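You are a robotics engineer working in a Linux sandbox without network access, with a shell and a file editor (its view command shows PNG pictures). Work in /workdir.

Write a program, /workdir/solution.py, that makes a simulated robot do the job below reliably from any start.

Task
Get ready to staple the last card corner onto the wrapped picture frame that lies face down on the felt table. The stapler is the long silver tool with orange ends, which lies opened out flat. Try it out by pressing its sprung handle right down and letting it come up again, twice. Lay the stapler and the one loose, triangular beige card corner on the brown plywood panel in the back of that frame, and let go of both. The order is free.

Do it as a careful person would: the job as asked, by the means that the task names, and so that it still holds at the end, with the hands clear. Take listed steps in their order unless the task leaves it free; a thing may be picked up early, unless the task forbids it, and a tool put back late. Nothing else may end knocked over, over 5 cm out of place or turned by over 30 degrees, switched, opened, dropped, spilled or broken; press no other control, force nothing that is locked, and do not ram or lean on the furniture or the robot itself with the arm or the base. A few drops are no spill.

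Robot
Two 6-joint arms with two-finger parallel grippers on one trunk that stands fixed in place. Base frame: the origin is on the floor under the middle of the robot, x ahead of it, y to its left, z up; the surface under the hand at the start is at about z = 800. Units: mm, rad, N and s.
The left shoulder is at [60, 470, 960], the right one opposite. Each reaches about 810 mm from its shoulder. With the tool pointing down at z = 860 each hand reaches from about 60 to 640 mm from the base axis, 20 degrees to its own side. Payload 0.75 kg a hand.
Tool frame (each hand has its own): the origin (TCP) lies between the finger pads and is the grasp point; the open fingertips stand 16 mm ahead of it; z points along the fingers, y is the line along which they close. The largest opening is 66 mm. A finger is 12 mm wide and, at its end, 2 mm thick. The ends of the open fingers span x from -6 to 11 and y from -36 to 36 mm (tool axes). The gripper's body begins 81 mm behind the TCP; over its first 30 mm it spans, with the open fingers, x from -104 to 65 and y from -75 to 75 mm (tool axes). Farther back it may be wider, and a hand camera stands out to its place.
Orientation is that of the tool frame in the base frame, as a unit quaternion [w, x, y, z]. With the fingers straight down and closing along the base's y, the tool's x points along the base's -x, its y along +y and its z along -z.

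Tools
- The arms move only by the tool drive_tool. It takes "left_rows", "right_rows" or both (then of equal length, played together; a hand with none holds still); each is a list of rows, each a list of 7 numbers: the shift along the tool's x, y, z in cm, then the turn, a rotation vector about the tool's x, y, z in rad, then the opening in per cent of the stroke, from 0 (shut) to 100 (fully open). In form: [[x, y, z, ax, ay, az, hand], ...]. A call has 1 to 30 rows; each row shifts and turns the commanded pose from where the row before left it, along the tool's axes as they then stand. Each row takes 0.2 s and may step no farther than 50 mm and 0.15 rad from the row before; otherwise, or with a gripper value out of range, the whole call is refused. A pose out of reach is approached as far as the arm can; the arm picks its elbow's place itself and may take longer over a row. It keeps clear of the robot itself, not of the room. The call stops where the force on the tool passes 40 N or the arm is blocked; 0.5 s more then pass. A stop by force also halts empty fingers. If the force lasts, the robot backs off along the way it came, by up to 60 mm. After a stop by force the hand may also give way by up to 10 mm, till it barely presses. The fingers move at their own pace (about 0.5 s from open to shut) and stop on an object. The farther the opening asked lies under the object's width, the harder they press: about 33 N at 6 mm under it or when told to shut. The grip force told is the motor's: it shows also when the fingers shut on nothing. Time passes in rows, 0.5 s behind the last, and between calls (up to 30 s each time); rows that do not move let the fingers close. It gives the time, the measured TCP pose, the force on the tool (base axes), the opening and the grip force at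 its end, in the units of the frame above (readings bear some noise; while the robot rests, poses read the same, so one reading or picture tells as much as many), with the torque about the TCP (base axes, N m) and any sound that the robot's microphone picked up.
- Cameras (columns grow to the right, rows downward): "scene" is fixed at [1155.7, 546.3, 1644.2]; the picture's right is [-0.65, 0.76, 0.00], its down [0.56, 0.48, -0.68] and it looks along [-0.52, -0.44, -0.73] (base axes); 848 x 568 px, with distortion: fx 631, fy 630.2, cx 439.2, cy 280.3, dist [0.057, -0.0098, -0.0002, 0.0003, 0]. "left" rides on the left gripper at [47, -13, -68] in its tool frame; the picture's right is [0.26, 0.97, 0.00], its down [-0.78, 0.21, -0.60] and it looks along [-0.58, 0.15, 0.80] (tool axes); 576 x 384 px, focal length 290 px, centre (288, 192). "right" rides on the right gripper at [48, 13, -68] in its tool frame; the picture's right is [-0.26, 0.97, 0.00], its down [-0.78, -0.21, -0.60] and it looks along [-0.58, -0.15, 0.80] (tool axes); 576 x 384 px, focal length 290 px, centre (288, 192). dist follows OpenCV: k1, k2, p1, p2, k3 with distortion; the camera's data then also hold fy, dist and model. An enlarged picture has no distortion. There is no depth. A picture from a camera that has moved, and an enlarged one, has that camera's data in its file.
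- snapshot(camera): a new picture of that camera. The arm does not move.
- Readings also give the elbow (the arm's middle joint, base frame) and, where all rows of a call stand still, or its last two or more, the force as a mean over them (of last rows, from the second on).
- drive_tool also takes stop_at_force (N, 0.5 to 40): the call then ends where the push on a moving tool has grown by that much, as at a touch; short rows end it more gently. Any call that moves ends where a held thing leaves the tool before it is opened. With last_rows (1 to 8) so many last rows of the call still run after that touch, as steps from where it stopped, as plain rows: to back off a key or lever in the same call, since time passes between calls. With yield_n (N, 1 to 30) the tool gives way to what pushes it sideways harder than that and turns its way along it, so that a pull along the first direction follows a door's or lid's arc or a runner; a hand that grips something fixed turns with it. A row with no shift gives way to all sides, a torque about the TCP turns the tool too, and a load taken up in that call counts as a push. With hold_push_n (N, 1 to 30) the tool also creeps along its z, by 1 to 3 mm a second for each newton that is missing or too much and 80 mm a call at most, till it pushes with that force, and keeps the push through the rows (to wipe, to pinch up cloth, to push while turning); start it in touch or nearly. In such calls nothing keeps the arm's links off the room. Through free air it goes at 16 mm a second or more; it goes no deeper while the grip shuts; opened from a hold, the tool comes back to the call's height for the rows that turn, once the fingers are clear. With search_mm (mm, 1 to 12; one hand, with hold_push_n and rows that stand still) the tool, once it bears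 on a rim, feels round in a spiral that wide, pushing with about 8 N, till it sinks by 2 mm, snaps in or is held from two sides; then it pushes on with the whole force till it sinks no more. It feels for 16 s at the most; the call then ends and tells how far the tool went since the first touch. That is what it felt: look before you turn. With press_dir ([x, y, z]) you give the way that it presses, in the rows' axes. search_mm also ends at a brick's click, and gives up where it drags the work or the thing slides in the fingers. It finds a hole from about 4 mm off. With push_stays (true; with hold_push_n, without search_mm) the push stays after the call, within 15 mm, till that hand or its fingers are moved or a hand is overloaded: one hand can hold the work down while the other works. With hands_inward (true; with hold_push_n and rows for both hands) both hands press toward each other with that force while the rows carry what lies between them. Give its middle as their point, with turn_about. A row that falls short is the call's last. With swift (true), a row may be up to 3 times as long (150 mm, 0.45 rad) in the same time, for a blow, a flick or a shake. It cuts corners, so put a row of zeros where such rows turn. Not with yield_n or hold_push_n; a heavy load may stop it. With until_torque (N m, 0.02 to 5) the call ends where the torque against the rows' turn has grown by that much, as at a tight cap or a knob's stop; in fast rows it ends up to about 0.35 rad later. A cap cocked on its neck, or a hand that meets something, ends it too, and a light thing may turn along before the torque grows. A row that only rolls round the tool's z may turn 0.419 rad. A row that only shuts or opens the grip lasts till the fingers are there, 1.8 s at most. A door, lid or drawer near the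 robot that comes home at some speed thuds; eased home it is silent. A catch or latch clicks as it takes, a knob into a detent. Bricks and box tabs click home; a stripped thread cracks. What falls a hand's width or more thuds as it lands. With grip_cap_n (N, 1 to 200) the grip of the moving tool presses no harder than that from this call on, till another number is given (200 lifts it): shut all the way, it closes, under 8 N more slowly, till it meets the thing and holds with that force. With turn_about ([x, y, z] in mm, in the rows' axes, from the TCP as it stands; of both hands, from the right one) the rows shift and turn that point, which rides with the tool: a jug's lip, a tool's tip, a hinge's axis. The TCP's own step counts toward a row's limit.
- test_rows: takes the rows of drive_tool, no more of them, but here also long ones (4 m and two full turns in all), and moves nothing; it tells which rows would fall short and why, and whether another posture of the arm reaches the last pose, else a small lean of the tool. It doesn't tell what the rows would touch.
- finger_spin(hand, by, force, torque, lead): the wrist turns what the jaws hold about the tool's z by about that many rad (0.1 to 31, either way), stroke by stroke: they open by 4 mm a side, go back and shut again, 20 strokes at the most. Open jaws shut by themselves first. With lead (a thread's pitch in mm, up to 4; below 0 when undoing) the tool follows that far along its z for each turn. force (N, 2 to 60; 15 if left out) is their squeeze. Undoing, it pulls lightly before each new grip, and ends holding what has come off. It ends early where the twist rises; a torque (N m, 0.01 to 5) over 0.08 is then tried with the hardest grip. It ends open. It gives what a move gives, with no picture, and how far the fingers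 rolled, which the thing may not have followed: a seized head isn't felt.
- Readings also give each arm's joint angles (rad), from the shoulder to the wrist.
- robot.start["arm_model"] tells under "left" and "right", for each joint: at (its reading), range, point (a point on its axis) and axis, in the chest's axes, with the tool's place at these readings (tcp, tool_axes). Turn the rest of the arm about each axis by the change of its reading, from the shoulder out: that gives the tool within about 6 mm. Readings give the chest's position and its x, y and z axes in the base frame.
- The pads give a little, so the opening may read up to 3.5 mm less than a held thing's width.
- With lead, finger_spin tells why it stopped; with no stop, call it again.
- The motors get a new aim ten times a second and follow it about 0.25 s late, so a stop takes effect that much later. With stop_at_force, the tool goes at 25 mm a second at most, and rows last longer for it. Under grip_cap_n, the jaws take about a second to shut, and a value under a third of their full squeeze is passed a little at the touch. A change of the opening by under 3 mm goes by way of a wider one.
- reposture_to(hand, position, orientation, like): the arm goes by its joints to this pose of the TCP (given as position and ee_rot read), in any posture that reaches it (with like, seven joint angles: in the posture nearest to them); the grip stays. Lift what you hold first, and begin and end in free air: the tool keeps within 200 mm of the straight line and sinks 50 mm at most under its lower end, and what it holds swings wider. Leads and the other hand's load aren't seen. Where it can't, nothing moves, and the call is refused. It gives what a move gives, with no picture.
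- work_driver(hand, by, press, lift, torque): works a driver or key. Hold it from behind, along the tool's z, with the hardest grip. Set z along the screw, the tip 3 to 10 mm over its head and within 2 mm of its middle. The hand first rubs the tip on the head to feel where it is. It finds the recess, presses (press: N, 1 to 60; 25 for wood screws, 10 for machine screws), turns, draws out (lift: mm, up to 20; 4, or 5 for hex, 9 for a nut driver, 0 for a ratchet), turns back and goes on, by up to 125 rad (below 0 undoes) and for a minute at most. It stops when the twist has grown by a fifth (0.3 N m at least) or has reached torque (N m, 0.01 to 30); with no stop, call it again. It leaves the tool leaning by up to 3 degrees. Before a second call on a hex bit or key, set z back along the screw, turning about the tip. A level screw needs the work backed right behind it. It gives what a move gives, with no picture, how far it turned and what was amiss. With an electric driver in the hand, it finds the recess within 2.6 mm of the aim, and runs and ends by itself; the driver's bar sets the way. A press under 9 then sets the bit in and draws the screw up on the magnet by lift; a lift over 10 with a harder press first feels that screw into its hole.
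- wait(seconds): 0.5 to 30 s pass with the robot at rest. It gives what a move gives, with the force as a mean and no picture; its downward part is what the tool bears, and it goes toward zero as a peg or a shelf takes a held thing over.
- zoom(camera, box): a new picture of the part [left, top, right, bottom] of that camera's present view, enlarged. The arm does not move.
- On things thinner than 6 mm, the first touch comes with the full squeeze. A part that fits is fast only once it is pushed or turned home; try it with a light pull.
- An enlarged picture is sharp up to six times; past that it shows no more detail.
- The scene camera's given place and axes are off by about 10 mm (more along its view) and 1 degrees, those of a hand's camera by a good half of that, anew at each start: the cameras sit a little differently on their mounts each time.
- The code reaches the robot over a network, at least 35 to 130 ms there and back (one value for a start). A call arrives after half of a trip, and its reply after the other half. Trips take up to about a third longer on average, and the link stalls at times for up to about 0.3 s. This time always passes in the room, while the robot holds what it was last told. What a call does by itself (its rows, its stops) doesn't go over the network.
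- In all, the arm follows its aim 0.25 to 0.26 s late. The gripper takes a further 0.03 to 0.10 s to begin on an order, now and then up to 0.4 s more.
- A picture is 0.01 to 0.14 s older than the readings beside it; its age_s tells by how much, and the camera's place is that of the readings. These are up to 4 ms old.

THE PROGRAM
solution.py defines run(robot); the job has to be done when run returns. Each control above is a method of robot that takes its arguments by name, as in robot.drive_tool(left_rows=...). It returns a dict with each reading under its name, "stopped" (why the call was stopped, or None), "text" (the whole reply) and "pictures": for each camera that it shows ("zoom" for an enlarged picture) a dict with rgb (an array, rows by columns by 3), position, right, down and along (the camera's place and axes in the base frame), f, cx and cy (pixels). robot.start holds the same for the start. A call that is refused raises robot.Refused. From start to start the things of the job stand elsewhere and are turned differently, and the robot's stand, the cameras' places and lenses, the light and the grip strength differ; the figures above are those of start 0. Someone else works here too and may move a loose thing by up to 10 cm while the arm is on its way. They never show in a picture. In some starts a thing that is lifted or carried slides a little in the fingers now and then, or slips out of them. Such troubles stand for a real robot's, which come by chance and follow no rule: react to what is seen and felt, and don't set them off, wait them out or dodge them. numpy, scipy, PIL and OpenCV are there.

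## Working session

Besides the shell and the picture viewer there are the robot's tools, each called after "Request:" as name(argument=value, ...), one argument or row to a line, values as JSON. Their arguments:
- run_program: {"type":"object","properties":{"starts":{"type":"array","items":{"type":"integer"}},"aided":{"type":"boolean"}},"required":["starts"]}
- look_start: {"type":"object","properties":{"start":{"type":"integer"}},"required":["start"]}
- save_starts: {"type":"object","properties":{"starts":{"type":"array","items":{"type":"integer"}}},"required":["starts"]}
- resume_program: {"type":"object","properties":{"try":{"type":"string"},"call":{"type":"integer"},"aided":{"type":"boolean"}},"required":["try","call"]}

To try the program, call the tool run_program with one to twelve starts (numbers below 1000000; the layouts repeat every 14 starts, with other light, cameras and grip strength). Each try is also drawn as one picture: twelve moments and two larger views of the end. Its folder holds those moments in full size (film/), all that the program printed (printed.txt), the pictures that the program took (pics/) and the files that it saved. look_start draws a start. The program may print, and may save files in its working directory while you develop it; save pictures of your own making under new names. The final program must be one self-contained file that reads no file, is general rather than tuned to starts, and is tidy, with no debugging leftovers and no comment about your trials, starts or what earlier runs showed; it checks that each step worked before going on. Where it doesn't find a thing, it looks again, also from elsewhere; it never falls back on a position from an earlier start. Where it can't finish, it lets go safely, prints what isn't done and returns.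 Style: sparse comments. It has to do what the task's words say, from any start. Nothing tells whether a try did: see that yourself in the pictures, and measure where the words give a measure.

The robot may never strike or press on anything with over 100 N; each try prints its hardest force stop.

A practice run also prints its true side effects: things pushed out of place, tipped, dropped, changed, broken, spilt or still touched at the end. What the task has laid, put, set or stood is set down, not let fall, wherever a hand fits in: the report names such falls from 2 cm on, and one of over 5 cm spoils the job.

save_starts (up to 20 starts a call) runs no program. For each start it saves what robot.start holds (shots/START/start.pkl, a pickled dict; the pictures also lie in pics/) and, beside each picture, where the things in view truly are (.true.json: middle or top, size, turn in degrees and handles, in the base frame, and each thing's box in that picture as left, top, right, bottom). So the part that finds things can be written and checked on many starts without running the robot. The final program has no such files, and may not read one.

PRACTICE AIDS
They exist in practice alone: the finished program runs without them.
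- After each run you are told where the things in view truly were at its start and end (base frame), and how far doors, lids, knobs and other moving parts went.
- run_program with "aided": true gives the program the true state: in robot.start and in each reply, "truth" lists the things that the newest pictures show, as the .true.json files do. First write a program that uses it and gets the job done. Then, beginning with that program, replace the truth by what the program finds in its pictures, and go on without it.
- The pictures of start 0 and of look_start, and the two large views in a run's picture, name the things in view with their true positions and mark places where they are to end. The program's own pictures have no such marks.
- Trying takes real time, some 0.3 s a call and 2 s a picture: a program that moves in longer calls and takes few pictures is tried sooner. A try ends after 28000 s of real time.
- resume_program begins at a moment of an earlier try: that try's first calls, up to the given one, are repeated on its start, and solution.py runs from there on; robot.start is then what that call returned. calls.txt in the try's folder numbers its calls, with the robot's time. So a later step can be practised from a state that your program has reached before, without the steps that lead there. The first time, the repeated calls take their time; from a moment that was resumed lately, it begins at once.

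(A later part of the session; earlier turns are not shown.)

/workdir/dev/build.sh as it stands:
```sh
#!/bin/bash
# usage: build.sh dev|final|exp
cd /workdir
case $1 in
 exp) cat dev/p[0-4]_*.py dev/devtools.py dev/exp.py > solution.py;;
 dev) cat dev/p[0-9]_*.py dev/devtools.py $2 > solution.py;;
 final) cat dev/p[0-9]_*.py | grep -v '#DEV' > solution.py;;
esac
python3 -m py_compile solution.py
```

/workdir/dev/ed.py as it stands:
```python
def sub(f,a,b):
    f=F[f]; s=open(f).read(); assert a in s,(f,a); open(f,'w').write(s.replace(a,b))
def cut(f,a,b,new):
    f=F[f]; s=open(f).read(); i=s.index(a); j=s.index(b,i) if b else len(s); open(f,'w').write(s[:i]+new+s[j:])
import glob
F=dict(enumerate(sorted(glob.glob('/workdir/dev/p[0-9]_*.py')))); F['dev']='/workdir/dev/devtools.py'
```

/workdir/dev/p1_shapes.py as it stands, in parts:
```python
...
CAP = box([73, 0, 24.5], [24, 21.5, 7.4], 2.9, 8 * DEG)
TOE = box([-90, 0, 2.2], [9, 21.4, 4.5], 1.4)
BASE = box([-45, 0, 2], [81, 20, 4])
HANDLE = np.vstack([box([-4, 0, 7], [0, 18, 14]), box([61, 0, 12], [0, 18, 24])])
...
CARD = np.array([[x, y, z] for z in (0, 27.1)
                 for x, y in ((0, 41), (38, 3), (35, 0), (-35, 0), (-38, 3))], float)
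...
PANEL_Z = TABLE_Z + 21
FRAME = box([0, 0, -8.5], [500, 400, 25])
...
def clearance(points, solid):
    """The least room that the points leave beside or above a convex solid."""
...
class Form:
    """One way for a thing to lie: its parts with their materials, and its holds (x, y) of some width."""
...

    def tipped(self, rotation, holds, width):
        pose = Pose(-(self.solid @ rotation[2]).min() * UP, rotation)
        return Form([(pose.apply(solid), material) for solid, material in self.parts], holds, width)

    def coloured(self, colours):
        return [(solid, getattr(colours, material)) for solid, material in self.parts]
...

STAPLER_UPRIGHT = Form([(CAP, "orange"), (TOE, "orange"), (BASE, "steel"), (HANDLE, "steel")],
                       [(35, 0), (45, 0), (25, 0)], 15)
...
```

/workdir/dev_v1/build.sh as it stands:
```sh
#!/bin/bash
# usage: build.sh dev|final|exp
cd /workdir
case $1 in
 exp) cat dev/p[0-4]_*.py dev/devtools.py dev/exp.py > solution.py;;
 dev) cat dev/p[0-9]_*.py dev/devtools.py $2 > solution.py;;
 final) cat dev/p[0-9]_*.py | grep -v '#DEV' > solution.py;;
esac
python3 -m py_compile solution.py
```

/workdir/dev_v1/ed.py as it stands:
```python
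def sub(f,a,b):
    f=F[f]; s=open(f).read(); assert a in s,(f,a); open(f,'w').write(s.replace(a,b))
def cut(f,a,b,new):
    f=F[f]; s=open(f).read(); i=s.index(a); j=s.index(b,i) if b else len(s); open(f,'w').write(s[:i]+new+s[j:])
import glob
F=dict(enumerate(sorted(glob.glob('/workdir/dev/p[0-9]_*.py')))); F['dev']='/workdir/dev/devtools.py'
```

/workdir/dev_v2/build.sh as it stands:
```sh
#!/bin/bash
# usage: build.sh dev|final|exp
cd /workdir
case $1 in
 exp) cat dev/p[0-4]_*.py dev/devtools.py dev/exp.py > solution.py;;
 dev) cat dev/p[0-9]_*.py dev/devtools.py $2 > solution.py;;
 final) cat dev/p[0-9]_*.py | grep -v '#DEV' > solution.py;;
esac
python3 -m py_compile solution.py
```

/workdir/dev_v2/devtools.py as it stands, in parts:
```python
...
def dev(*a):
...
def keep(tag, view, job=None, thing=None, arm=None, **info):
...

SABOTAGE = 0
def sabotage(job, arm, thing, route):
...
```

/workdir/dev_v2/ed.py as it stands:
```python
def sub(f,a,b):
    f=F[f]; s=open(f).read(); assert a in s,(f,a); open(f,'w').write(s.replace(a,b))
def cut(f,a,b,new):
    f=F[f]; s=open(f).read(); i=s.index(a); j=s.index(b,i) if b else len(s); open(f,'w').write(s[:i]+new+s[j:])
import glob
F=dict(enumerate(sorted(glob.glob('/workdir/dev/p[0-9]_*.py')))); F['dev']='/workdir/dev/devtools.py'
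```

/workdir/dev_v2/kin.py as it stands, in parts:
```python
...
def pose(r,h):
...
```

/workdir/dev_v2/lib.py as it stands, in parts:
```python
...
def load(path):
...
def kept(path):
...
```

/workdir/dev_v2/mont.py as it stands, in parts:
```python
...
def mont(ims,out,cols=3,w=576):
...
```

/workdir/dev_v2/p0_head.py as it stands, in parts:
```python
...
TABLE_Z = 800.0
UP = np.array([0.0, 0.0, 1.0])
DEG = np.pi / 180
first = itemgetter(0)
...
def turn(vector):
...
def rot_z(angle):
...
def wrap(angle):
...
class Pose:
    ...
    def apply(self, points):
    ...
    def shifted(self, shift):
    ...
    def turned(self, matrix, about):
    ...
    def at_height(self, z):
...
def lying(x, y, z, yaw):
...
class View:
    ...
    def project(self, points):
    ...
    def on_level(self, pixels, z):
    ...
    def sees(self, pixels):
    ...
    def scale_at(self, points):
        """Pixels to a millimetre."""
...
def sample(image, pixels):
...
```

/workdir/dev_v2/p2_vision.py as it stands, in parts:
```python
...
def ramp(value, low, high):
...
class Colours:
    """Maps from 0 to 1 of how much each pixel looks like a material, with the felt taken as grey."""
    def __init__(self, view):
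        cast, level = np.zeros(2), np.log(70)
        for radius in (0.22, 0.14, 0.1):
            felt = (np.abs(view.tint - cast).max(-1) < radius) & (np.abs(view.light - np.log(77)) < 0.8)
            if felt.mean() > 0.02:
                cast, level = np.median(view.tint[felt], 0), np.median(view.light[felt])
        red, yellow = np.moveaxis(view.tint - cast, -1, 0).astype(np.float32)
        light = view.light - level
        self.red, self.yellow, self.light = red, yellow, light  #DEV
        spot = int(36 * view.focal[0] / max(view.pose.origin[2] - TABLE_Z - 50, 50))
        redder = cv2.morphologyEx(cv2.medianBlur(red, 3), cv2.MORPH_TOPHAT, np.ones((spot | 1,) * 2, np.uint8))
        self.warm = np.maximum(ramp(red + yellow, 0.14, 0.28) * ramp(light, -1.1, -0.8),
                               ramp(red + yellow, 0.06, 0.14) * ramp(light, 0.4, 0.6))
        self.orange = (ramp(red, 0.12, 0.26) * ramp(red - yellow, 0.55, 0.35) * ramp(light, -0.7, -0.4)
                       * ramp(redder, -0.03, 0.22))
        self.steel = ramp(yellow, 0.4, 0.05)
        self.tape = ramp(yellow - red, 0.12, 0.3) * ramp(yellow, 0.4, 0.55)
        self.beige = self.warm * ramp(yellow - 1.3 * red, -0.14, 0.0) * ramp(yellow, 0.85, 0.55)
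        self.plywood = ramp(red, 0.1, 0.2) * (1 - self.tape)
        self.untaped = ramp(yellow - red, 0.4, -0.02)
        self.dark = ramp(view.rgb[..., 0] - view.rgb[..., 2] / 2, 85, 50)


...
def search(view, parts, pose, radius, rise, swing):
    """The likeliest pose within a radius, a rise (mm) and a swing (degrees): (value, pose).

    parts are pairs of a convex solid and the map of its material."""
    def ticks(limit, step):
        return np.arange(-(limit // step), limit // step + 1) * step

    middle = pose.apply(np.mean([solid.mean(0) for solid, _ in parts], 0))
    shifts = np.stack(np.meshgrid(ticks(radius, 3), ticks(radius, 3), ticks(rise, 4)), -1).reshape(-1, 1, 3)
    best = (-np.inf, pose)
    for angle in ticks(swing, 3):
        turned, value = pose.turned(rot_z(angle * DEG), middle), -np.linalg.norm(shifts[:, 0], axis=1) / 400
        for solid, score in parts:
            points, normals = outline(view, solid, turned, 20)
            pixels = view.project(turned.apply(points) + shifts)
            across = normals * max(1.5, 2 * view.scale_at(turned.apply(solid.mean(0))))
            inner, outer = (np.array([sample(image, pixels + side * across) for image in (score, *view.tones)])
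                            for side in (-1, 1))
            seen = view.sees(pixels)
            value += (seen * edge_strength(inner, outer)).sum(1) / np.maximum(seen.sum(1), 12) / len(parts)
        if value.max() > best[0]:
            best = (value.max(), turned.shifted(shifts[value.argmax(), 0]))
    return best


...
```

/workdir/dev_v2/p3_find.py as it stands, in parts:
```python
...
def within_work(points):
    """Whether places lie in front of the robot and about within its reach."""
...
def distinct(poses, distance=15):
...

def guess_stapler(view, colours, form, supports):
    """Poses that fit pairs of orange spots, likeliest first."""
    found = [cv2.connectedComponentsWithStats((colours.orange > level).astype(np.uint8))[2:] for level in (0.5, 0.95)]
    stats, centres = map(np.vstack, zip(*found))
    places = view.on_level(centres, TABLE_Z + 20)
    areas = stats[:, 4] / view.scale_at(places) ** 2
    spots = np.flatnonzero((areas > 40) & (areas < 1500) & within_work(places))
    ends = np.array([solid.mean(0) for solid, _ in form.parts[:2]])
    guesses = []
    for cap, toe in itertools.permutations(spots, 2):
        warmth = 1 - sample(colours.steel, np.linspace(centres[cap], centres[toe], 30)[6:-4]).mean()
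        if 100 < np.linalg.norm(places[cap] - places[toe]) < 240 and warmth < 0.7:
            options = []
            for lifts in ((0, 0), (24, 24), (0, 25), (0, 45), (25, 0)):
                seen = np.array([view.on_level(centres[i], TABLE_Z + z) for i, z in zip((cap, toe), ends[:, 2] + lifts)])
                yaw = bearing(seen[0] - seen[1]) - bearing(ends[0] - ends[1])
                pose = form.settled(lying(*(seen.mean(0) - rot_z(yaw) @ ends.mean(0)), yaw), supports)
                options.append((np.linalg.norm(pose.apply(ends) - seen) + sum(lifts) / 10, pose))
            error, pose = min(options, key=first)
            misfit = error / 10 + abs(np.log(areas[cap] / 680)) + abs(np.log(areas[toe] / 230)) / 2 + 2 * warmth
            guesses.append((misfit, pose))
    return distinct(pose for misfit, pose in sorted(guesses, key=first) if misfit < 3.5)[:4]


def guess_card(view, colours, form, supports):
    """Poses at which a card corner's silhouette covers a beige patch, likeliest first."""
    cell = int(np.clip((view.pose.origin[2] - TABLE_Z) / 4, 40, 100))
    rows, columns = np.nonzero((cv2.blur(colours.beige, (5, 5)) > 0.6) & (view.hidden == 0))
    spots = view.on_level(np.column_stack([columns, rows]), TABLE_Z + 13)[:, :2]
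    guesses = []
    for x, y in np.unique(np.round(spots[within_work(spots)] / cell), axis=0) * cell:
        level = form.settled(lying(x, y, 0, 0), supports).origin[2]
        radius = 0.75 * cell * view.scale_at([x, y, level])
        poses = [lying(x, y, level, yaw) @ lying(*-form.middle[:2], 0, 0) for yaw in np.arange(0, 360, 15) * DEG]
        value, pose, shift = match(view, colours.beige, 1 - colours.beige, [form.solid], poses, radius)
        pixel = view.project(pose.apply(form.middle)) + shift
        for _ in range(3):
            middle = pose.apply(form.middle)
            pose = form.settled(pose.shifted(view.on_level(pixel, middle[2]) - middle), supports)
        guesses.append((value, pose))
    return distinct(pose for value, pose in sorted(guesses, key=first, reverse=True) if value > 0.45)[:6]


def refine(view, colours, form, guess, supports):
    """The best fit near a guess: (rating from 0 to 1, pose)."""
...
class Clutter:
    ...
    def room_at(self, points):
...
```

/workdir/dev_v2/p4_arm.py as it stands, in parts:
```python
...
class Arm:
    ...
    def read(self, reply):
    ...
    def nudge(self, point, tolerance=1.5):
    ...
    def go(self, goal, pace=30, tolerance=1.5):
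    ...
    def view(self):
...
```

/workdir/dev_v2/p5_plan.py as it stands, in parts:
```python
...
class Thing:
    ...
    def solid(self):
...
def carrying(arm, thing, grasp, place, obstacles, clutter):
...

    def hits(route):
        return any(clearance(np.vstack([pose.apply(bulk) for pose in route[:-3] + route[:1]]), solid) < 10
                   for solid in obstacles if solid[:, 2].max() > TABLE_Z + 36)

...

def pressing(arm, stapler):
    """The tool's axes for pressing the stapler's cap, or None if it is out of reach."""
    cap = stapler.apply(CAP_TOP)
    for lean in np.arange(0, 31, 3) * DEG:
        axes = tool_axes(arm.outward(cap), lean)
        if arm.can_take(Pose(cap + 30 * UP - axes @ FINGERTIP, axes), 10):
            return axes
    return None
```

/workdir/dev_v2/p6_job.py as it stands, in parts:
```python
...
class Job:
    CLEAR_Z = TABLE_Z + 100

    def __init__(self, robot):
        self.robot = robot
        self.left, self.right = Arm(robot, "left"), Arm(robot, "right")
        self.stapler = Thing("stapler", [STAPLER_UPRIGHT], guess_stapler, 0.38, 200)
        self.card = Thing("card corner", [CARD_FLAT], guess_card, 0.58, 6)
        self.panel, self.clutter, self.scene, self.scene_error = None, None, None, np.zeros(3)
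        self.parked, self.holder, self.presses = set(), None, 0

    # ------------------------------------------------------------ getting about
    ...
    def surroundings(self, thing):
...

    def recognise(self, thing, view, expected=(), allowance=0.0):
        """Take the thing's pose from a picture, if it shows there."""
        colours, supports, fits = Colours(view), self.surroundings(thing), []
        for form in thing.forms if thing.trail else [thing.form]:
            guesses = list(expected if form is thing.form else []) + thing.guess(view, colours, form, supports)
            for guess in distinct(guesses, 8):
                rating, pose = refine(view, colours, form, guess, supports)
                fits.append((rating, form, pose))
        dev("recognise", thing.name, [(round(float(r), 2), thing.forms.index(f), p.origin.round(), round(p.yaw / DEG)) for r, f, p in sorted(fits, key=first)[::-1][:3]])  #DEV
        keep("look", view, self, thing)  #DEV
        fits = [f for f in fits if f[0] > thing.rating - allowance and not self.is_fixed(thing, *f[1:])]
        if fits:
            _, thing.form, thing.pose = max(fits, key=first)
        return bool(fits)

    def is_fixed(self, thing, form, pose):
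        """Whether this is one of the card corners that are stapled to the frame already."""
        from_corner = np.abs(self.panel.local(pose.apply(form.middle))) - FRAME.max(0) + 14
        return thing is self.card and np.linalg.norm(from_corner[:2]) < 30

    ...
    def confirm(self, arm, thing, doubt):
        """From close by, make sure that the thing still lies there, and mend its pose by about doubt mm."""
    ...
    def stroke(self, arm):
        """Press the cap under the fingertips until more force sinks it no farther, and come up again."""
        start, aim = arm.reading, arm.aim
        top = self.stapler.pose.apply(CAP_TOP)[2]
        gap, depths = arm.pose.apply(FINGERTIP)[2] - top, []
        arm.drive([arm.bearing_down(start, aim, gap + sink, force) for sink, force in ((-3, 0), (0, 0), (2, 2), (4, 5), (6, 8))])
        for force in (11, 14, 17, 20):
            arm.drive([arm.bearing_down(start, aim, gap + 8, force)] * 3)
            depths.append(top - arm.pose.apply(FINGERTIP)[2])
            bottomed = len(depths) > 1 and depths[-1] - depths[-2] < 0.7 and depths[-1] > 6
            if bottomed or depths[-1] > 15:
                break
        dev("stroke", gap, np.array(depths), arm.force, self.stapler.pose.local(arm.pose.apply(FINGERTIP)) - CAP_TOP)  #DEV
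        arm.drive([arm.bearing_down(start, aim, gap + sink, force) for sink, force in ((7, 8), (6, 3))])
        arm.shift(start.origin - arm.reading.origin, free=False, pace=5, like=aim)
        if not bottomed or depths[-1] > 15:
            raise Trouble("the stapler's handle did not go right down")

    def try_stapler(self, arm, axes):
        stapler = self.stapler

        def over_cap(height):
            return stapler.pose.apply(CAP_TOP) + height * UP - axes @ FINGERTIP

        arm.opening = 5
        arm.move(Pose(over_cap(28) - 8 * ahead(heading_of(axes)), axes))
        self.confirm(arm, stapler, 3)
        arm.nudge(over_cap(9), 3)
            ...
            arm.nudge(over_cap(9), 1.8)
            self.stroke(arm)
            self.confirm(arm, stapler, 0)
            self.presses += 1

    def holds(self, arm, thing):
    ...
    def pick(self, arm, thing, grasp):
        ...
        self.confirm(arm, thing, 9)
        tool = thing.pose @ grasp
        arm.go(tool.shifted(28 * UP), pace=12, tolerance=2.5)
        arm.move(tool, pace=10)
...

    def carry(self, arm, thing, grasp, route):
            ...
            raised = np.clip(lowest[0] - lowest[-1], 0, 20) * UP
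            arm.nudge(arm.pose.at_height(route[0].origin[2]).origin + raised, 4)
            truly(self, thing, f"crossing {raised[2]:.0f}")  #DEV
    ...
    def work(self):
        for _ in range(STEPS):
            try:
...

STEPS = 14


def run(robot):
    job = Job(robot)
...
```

View /workdir/tmp/a.png

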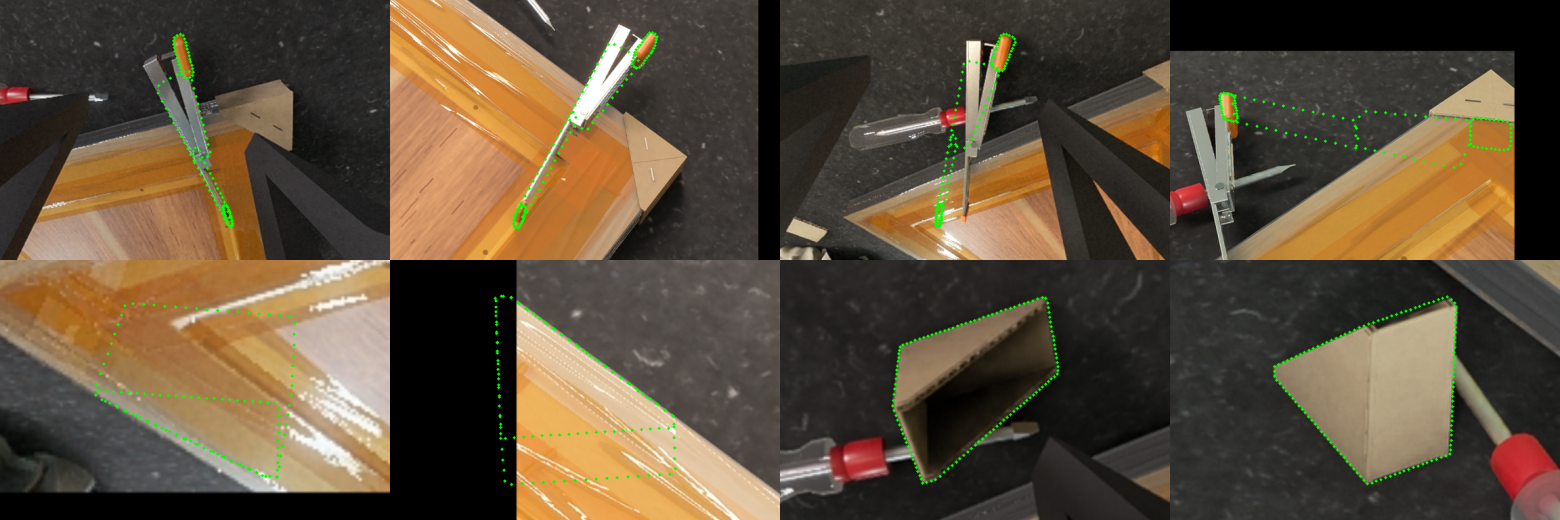

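```bash
cd /workdir && python3 - <<'E'
exec(open('/workdir/dev/ed.py').read())
sub(2,'''    middle = pose.apply(np.mean([solid.mean(0) for solid, _ in parts], 0))
    shifts =''','''    pivot = pose.apply(parts[0][0].mean(0))
    shifts =''')
sub(2,'pose.turned(rot_z(angle * DEG), middle), -np','pose.turned(rot_z(angle * DEG), pivot), -np')
s=open(F[3]).read(); old=s[s.index('def guess_stapler'):s.index('def guess_card')]
open('/workdir/dev/old_guess.py','w').write(old.replace('def guess_stapler','def guess_old'))
cut(3,'def guess_stapler','def guess_card','''def guess_stapler(view, colours, form, supports):
    """Poses that put the cap on an orange spot and the rest along edges, likeliest first."""
    found = [cv2.connectedComponentsWithStats((colours.orange > level).astype(np.uint8))[2:] for level in (0.5, 0.95)]
    stats, centres = map(np.vstack, zip(*found))
    places = view.on_level(centres, TABLE_Z + 25)
    misfit = np.abs(np.log(stats[:, 4] / view.scale_at(places) ** 2 / 550)) + 9 * ~within_work(places)
    parts, guesses = form.coloured(colours), []
    cap = parts[0][0].mean(0)
    starts = [lying(*(view.on_level(centres[spot], level + cap[2]) - cap), 0)
              for spot in np.argsort(misfit) if misfit[spot] < 1.2
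              for level in (TABLE_Z, PANEL_Z) if level == TABLE_Z or clearance(places[[spot]], supports[0]) < 100]
    for start in distinct(starts, 4)[:10]:
        guesses.append(search(view, parts, start, 6, 0, 180))
    return distinct(pose for value, pose in sorted(guesses, key=first, reverse=True) if value > 0.15)[:3]


''')
E
cd dev && cat > t21.py <<'E'
from lib import *
exec(open('old_guess.py').read())
from multiprocessing import Pool
cv2.setNumThreads(1)
def one(f):
    v,d=kept(f)
    if d['thing']!='stapler' or not d['true'] or d['true'][4]>20: return None
    T=lying(*d['true'][:4])
    if not v.sees(v.project(T.apply([[73,0,25],[-90,0,2]]))).all(): return None
    c=Colours(v); sup=[d['panel'].apply(FRAME)]; out=[]
    for G in (guess_old,guess_stapler):
        t=time.process_time(); gs=G(v,c,STAPLER_UPRIGHT,sup); t=time.process_time()-t
        fs=[refine(v,c,STAPLER_UPRIGHT,g,sup) for g in gs]
        ok=[np.linalg.norm(p.origin-T.origin)<25 and abs(wrap(p.yaw-T.yaw))<.1 for r,p in fs]
        out+=[max([r for (r,p),o in zip(fs,ok) if o],default=0),max([r for (r,p),o in zip(fs,ok) if not o],default=0),t]
    return f,out
fs=[f for a in sys.argv[1:] for f in sorted(glob.glob(f'../runs/{a}/v0[0-3]*_look.pkl'))]
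res=[r for r in Pool(2).map(one,fs) if r]
A=np.array([o for f,o in res]); np.set_printoptions(precision=2)
print(len(A),'miss old/new',(A[:,0]<.38).sum(),(A[:,3]<.38).sum(),'false max',A[:,1].max(),A[:,4].max(),'time',A[:,2].mean(),A[:,5].mean(),A[:,5].max())
for f,o in res:
    if min(o[0],o[3])<.42 or o[4]>.36: print(f[8:],np.array(o))
E
time python3 t21.py '015*' '013*' | head -40
```

```text
152 miss old/new 35 14 false max 0.45820557499939774 0.473280109167099 time 0.029243023552631173 1.2527067220657893 2.6580332159999998
015_start30/v003_look.pkl [0.65 0.38 0.05 0.63 0.39 1.97]
015_start30/v008_look.pkl [0.66 0.37 0.05 0.64 0.39 2.  ]
015_start30/v012_look.pkl [0.68 0.39 0.07 0.66 0.38 0.53]
015_start30/v017_look.pkl [0.   0.18 0.04 0.   0.24 2.31]
015_start30/v023_look.pkl [0.   0.29 0.03 0.   0.36 1.98]
015_start31/v003_look.pkl [0.7  0.21 0.05 0.71 0.37 2.25]
015_start31/v008_look.pkl [0.76 0.14 0.07 0.76 0.44 1.52]
015_start31/v012_look.pkl [0.   0.16 0.01 0.5  0.22 2.39]
015_start31/v022_look.pkl [0.   0.21 0.01 0.52 0.21 2.32]
015_start33/v003_look.pkl [0.64 0.36 0.02 0.61 0.37 1.44]
015_start33/v006_look.pkl [0.63 0.34 0.01 0.6  0.36 0.47]
015_start33/v020_look.pkl [0.39 0.19 0.02 0.57 0.27 1.35]
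015_start33/v027_look.pkl [0.   0.21 0.02 0.53 0.3  1.34]
015_start34/v003_look.pkl [0.75 0.17 0.02 0.74 0.37 0.46]
015_start34/v012_look.pkl [0.65 0.32 0.02 0.65 0.36 1.07]
015_start34/v017_look.pkl [0.   0.15 0.03 0.53 0.17 1.81]
015_start34/v027_look.pkl [0.   0.16 0.02 0.   0.31 2.55]
015_start35/v011_look.pkl [0.7  0.39 0.02 0.68 0.38 0.94]
015_start35/v016_look.pkl [0.   0.   0.01 0.   0.24 2.15]
015_start35/v023_look.pkl [0.   0.22 0.02 0.33 0.27 2.46]
015_start37/v006_look.pkl [0.62 0.31 0.01 0.58 0.42 1.05]
015_start37/v011_look.pkl [0.64 0.36 0.02 0.59 0.43 0.91]
015_start37/v016_look.pkl [0.   0.22 0.03 0.54 0.21 1.91]
015_start37/v023_look.pkl [0.   0.   0.01 0.49 0.24 2.1 ]
015_start40/v003_look.pkl [0.69 0.46 0.02 0.68 0.46 2.14]
015_start40/v008_look.pkl [0.7  0.39 0.04 0.69 0.4  2.25]
015_start40/v013_look.pkl [0.   0.   0.01 0.54 0.19 1.54]
015_start40/v020_look.pkl [0.   0.   0.   0.   0.   0.85]
015_start41/v017_look.pkl [0.   0.11 0.02 0.54 0.22 2.03]
015_start41/v024_look.pkl [0.   0.04 0.02 0.   0.24 1.33]
015_start42/v013_look.pkl [0.   0.08 0.03 0.   0.26 2.66]
015_start42/v029_look.pkl [0.   0.11 0.06 0.31 0.23 2.37]
015_start43/v005_look.pkl [0.61 0.08 0.08 0.59 0.37 1.2 ]
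015_start43/v011_look.pkl [0.65 0.44 0.06 0.62 0.44 1.72]
015_start43/v023_look.pkl [0.   0.   0.05 0.   0.23 1.35]
015_start46/v016_look.pkl [0.   0.17 0.04 0.   0.26 1.93]
015_start46/v022_look.pkl [0.   0.14 0.04 0.   0.28 1.91]
015_start50/v003_look.pkl [0.71 0.46 0.06 0.7  0.47 2.29]
015_start50/v008_look.pkl [0.72 0.44 0.02 0.71 0.47 1.61]
real	2m20.858s
user	4m32.154s
sys	0m2.159s
```

```bash
cd /workdir/dev && cat > t22.py <<'E'
from lib import *
ims=[]
for f in sys.argv[1:]:
    v,d=kept('../runs/'+f+'_look.pkl'); c=Colours(v)
    ims+=[d['rgb'][:,:,::-1],(np.dstack([c.orange]*3)*255).astype(np.uint8),(np.dstack([ramp(c.red,0,1.0)]*3)*255).astype(np.uint8)]
    u=v.project(d['pose'].apply([[73,0,28]]))
    print(f,sample(c.red,u),sample(c.yellow,u))
mont(ims,'/workdir/tmp/a.png',3,460)
E
python3 t22.py 015_start30/v017 015_start40/v020 015_start46/v016;  python3 t20.py 014_start1/v012 014_start1/v013 014_start3/v011 014_start3/v012 | sed 's/array//g'; python3 t22.py 015_start30/v017 015_start40/v020 015_start46/v016 >/dev/null
```

```text
015_start30/v017 [0.4] [0.6]
015_start40/v020 [0.6] [0.9]
015_start46/v016 [0.5] [0.6]
[[-29.   0.   0.]
 [ 25.   0.   0.]
 [ 25.   0.   4.]
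 [-25.  -0.  54.]
 [-29.  -0.  54.]
 [-29.  27.   0.]
 [ 25.  27.   0.]
 [ 25.  27.   4.]
 [-25.  27.  54.]
 [-29.  27.  54.]] [-94.5  -0.1   0. ] [85.  29.4 21.5] [(8, 7.5)]
014_start1/v012 7.4 [612.  342.  825.   -2.7  90. ] [(0.62, 2, ([615., 336., 823.]), -154), (0.59, 2, ([614., 336., 826.]), -153), (0.58, 2, ([614., 336., 826.]), -153)]
014_start1/v013 8.5 [612.  342.  825.   -2.7  90. ] [(0.6, 2, ([616., 336., 823.]), -153), (0.58, 2, ([618., 338., 827.]), -153), (0.58, 2, ([616., 337., 823.]), -153)]
014_start3/v011 3.9 [595.  207.  818.    2.9  78. ] [(0.51, 2, ([592., 197., 816.]), 164), (0.46, 2, ([593., 197., 822.]), 163), (0.45, 2, ([596., 197., 813.]), 164)]
014_start3/v012 4.8 [595.  207.  818.    2.9  78. ] [(0.48, 2, ([578., 196., 818.]), 164), (0.46, 2, ([583., 194., 825.]), 164), (0.34, 1, ([580., 298., 828.]), 43)]
```

View /workdir/tmp/a.png

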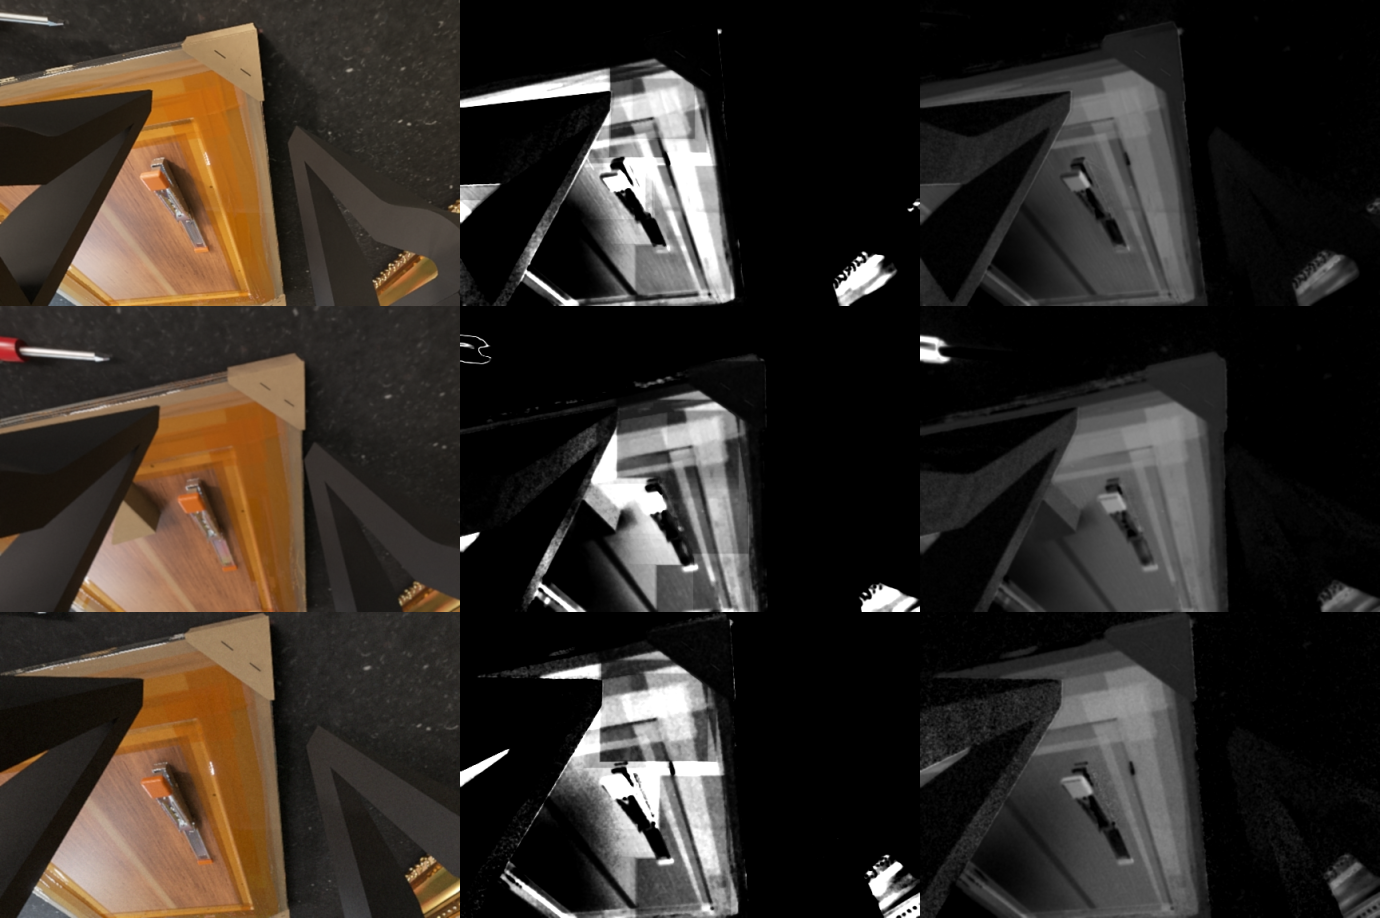

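```bash
cd /workdir && python3 - <<'E'
exec(open('/workdir/dev/ed.py').read())
sub(2,'''        self.red, self.yellow, self.light = red, yellow, light  #DEV
''','')
sub(2,'''        self.steel = ramp(''','''        self.glow = self.orange * red * ramp(yellow - 2 * red, 0.35, 0.05)
        self.steel = ramp(''')
sub(3,'''    found = [cv2.connectedComponentsWithStats((colours.orange > level).astype(np.uint8))[2:] for level in (0.5, 0.95)]
''','''    found = [cv2.connectedComponentsWithStats(cv2.medianBlur((colours.glow > level).astype(np.uint8), 5))[2:]
             for level in np.arange(0.12, 0.65, 0.07)]
''')
E
cd dev; sed -i 's/if min(o\[0\],o\[3\])<.42 or o\[4\]>.36/if o[3]<.42/' t21.py; time python3 t21.py '015*' '013*' | head -20
cat > t23.py <<'E'
from lib import *
exec(open('old_guess.py').read())
n=0;bad=[]
for d in sorted(glob.glob('../runs/01[1-9]*')):
    k=[kept(f)[1] for f in sorted(glob.glob(d+'/v00[1-5]_look.pkl'))]; k=[x for x in k if x['thing']=='stapler' and x['true']]
    if not k: continue
    T=lying(*k[0]['true'][:4]); f=sorted(glob.glob(d+'/pics/*scene.png'))
    f=[x for x in f if '/000_' not in x][0]
    v=load(f); c=Colours(v); out=[]
    for G in (guess_old,guess_stapler):
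        gs=G(v,c,STAPLER_UPRIGHT,[k[0]['panel'].apply(FRAME)])
        out.append([int(np.linalg.norm(p.origin-T.origin)<50 and abs(wrap(p.yaw-T.yaw))<.2) for p in gs])
    n+=1
    if out[1][:1]!=[1] or out[0][:1]!=[1]: print(f,out)
print(n)
E
python3 t23.py
```

```text
152 miss old/new 35 2 false max 0.45820557499939774 0.46978956580162046 time 0.029371475296052645 1.6597708850789468 3.1085887379999804
015_start30/v023_look.pkl [0.   0.29 0.02 0.35 0.33 2.16]
013_start24/v015_look.pkl [0.54 0.25 0.05 0.   0.22 0.68]
25
real	2m54.055s
user	5m37.380s
sys	0m2.431s
```

```bash
cd /workdir/dev && cat > t22.py <<'E'
from lib import *
ims=[]
for f in sys.argv[1:]:
    v,d=kept('../runs/'+f+'_look.pkl'); c=Colours(v)
    ims+=[d['rgb'][:,:,::-1],(np.dstack([c.orange]*3)*255).astype(np.uint8),(np.dstack([ramp(c.glow,0,.6)]*3)*255).astype(np.uint8)]
mont(ims,'/workdir/tmp/a.png',3,460)
E
python3 t22.py 013_start24/v015
```

```text
(no output)
```

View /workdir/tmp/a.png

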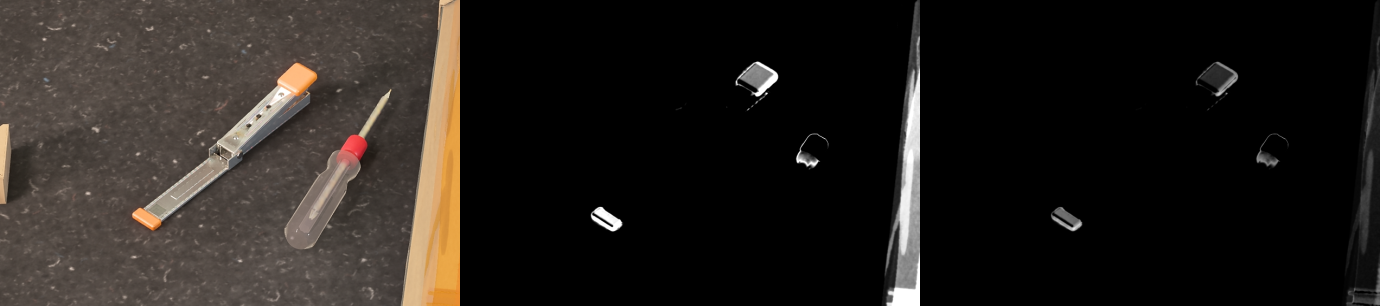

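```bash
cd /workdir/dev && cat > t24.py <<'E'
from lib import *
R=[]
for f in sorted(glob.glob('../runs/01[1-9]*/v0[01]*_look.pkl')):
    v,d=kept(f)
    if d['thing']!='stapler' or not d['true'] or d['true'][4]>20 or d['true'][2]>805: continue
    T=lying(*d['true'][:4])
    if not v.sees(v.project(T.apply([[73,0,25],[-90,0,2]]))).all(): continue
    c=Colours(v); r,p=refine(v,c,STAPLER_UPRIGHT,T,[])
    if r<.45: continue
    u=v.project(p.apply([[73,0,28]])); cast=np.median(v.tint.reshape(-1,2),0)
    x,y=u[0].round().astype(int)
    R.append((c.orange[y,x],f[8:30],v.rgb[y,x],(v.tint[y,x]-cast)*100,r))
R.sort(key=first)
for r in R[:8]: print(*r)
print(len(R))
E
python3 t24.py
```

```text
0.0 012_start23/v012_look. [255. 212. 170.] [2.6 9.2] 0.4875118255615234
0.0 014_start1/v002_look.p [255. 210. 170.] [10.3 15.2] 0.4743814062256314
0.0 015_start43/v005_look. [231. 204. 192.] [ 6.6 -2.5] 0.5902237758622924
0.48698562 014_start9/v002_look.p [232. 196. 149.] [18.9 25.9] 0.5598086589574813
0.49084735 015_start34/v002_look. [255. 200. 146.] [19.2 28. ] 0.5648599827289581
0.5141693 013_start24/v015_look. [255. 188. 129.] [19.1 27.8] 0.5439010870456695
0.57544684 014_start3/v002_look.p [239. 189. 139.] [20.1 23.4] 0.5386033561914294
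0.6454119 015_start30/v002_look. [239. 181. 129.] [21.  26.1] 0.5626566633728679
137
```

```bash
cd /workdir && python3 - <<'E'
exec(open('/workdir/dev/ed.py').read())
cut(3,'def guess_stapler','def guess_card','''def guess_stapler(view, colours, form, supports):
    """Poses that put the cap on an orange spot and the rest along edges, likeliest first."""
    glow = cv2.medianBlur(colours.glow, 3)
    boxes = np.vstack([cv2.connectedComponentsWithStats((glow > level).astype(np.uint8))[2]
                       for level in np.arange(0.05, 0.65, 0.07)])
    centres = boxes[:, :2] + (boxes[:, 2:4] - 1) / 2
    places = view.on_level(centres, TABLE_Z + 25)
    sizes = boxes[:, 2:4] / view.scale_at(places)[:, None]
    misfit = np.abs(np.log(sizes / 27)).sum(1) + 9 * ~within_work(places)
    parts = form.coloured(colours)
    cap = parts[0][0].mean(0)
    starts = [lying(*(view.on_level(centres[spot], level + cap[2]) - cap), 0)
              for spot in np.argsort(misfit) if misfit[spot] < 1.4
              for level in (TABLE_Z, PANEL_Z) if level == TABLE_Z or clearance(places[[spot]], supports[0]) < 100]
    guesses = [search(view, parts, start, 6, 0, 180) for start in distinct(starts, 5)[:10]]
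    return distinct(pose for value, pose in sorted(guesses, key=first, reverse=True) if value > 0.15)[:3]


''')
E
cd dev; python3 t21.py '015*' '013*' 012_start23 | head -20; python3 t23.py;  python3 t20.py 014_start1/v012 014_start1/v013 014_start3/v011 014_start3/v012 014_start1/v002 | sed 's/array//g' | tail -5
```

```text
158 miss old/new 38 0 false max 0.45820557499939774 0.42873196631669996 time 0.028327377443037163 1.7784436132278474 2.6833708679999972
25
 [-29.  27.  54.]] [-94.5  -0.1   0. ] [85.  29.4 21.5] [(8, 7.5)]
014_start1/v012 8.5 [612.  342.  825.   -2.7  90. ] [(0.6, 2, ([614., 336., 826.]), -153), (0.58, 2, ([614., 336., 826.]), -153), (0.57, 2, ([614., 336., 826.]), -153)]
014_start1/v013 8.0 [612.  342.  825.   -2.7  90. ] [(0.58, 2, ([618., 338., 827.]), -153), (0.36, 1, ([616., 337., 831.]), -151), (0.29, 1, ([616., 284., 827.]), -25)]
014_start3/v011 8.2 [595.  207.  818.    2.9  78. ] [(0.45, 2, ([596., 197., 813.]), 164), (0.39, 1, ([591., 197., 832.]), -28), (0.38, 2, ([603., 223., 828.]), -13)]
014_start3/v012 10.5 [595.  207.  818.    2.9  78. ] [(0.33, 1, ([593., 183., 823.]), -36), (0.33, 2, ([610., 215., 830.]), -15), (0.32, 1, ([607., 182., 832.]), -31)]Traceback (most recent call last):
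  File "/workdir/dev/t20.py", line 9, in <module>
    r,p=refine(v,c,form,g,sup); fits.append((r,i,form,p))
        ~~~~~~^^^^^^^^^^^^^^^^
  File "<string>", line 486, in refine
  File "<string>", line 422, in distinct
  File "<string>", line 486, in <genexpr>
  File "<string>", line 221, in settled
AttributeError: 'NoneType' object has no attribute 'origin'
```

```bash
cd /workdir && python3 - <<'E'
exec(open('/workdir/dev/ed.py').read())
sub(3,'''    misfit = np.abs(np.log(sizes / 27)).sum(1) + 9 * ~within_work(places)
    parts = form.coloured(colours)
    cap = parts[0][0].mean(0)
''','''    parts = form.coloured(colours)
    cap, cap_size = parts[0][0].mean(0), np.ptp(parts[0][0], axis=0)[:2].mean() + 4
    misfit = np.abs(np.log(sizes / cap_size)).sum(1) + 9 * ~within_work(places)
''')
sub(1,'''    def tipped(self, rotation, holds, width):
        pose = Pose(-(self.solid @ rotation[2]).min() * UP, rotation)
        return Form([(pose.apply(solid), material) for solid, material in self.parts], holds, width)

''','')
cut(1,'STAPLER_UPRIGHT = Form',None,'''def tipped(parts, rotation):
    """The parts, turned and set on the ground again."""
    pose = Pose(-min((solid @ rotation[2]).min() for solid, _ in parts) * UP, rotation)
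    return [(pose.apply(solid), material) for solid, material in parts]


STAPLER = [(CAP, "orange"), (TOE, "orange"), (BASE, "steel"), (HANDLE, "steel")]
STAPLER_UPRIGHT = Form(STAPLER, [(35, 0), (45, 0), (25, 0)], 15)
STAPLER_ON_SIDE = [Form(tipped(STAPLER, turn([side * 90 * DEG, 0, 0])), [(8, -7.5 * side)], 15) for side in (-1, 1)]
CARD_FLAT = Form([(CARD, "beige"), (CARD[5:], "beige")], [(0, 20.5)], 41)
CARD_ON_EDGE = Form(tipped([(CARD, "beige")], turn([-90 * DEG, 0, 0]) @ rot_z(45 * DEG)), [(-12, 13.5)], 27)
''')
sub(6,'[STAPLER_UPRIGHT], guess_stapler','[STAPLER_UPRIGHT, *STAPLER_ON_SIDE], guess_stapler')
sub(6,'[CARD_FLAT], guess_card','[CARD_FLAT, CARD_ON_EDGE], guess_card')
cut(6,'    def recognise(','    def is_fixed','''    def recognise(self, thing, view, expected=(), allowance=0.0):
        """Take the thing's pose from a picture, if it shows there. Once handled, it may have tipped over."""
        colours, supports = Colours(view), self.surroundings(thing)
        best = (thing.rating - allowance, None, None)
        for form in thing.forms if thing.trail else [thing.form]:
            guesses = list(expected if form is thing.form else []) + thing.guess(view, colours, form, supports)
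            for guess in distinct(guesses, 8):
                rating, pose = refine(view, colours, form, guess, supports)
                dev("recognise", thing.name, rating, thing.forms.index(form), pose.origin.round(), round(pose.yaw / DEG))  #DEV
                if not self.is_fixed(thing, form, pose):
                    best = max(best, (rating - 0.05 * (form is not thing.forms[0]), form, pose), key=first)
            if best[0] > thing.rating + 0.12:
                break
        keep("look", view, self, thing)  #DEV
        if best[1]:
            _, thing.form, thing.pose = best
        return bool(best[1])

''')
sub(6,'''            self.stroke(arm)
            self.confirm(arm, stapler, 0)
            self.presses += 1
''','''            self.stroke(arm)
            self.presses += 1
            self.confirm(arm, stapler, 0)
''')
sub(6,'< 0.7 and depths[-1] > 6','< 0.7 and depths[-1] > 4.5')
sub(6,'''        tool = thing.pose @ grasp
        arm.go(''','''        tool, thing.trail = thing.pose @ grasp, [thing.pose]
        arm.go(''')
sub(6,'arm.nudge(arm.pose.at_height(route[0].origin[2]).origin + raised, 4)','arm.nudge(arm.pose.at_height(route[len(approach)].origin[2]).origin + raised, 4)')
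sub(6,'''

STEPS = 14
''','')
sub(6,'''    CLEAR_Z = TABLE_Z + 100
''','''    CLEAR_Z = TABLE_Z + 100
    MOST_STEPS = 20
''')
sub(6,'range(STEPS)','range(self.MOST_STEPS)')
cut(5,'    def hits(route):','def pressing','''    def is_near_high(poses, distance):
        return any(clearance(np.vstack([pose.apply(bulk) for pose in poses]), solid) < distance
                   for solid in obstacles if solid[:, 2].max() > TABLE_Z + 36)

    def hits(route):
        return is_near_high(route[:-3] + route[:1], 10)

    def cost(route):
        under = np.array([pose.apply(foot) for pose in route]) * [1, 1, 0]
        room = np.min([clutter.room_at(under), *(clearance(under, solid) for solid in obstacles)], 0)
        off_table = ~within_work(under - [70, 0, 0]).all(1)
        return len(route) / 4 + ramp(room, 25, 0).sum() + 9 * off_table.sum() + 100 * hits(route)

    route = next((route for route in sorted(routes, key=cost) if all(map(arm.can_take, route))), direct)
    return [pose.shifted(28 * UP * is_near_high([pose], 60)) for pose in route] if hits(route) else route


''')
sub('dev','SABOTAGE = 0','SABOTAGE = 1')
E
dev/build.sh dev
```

```text
(no output)
```

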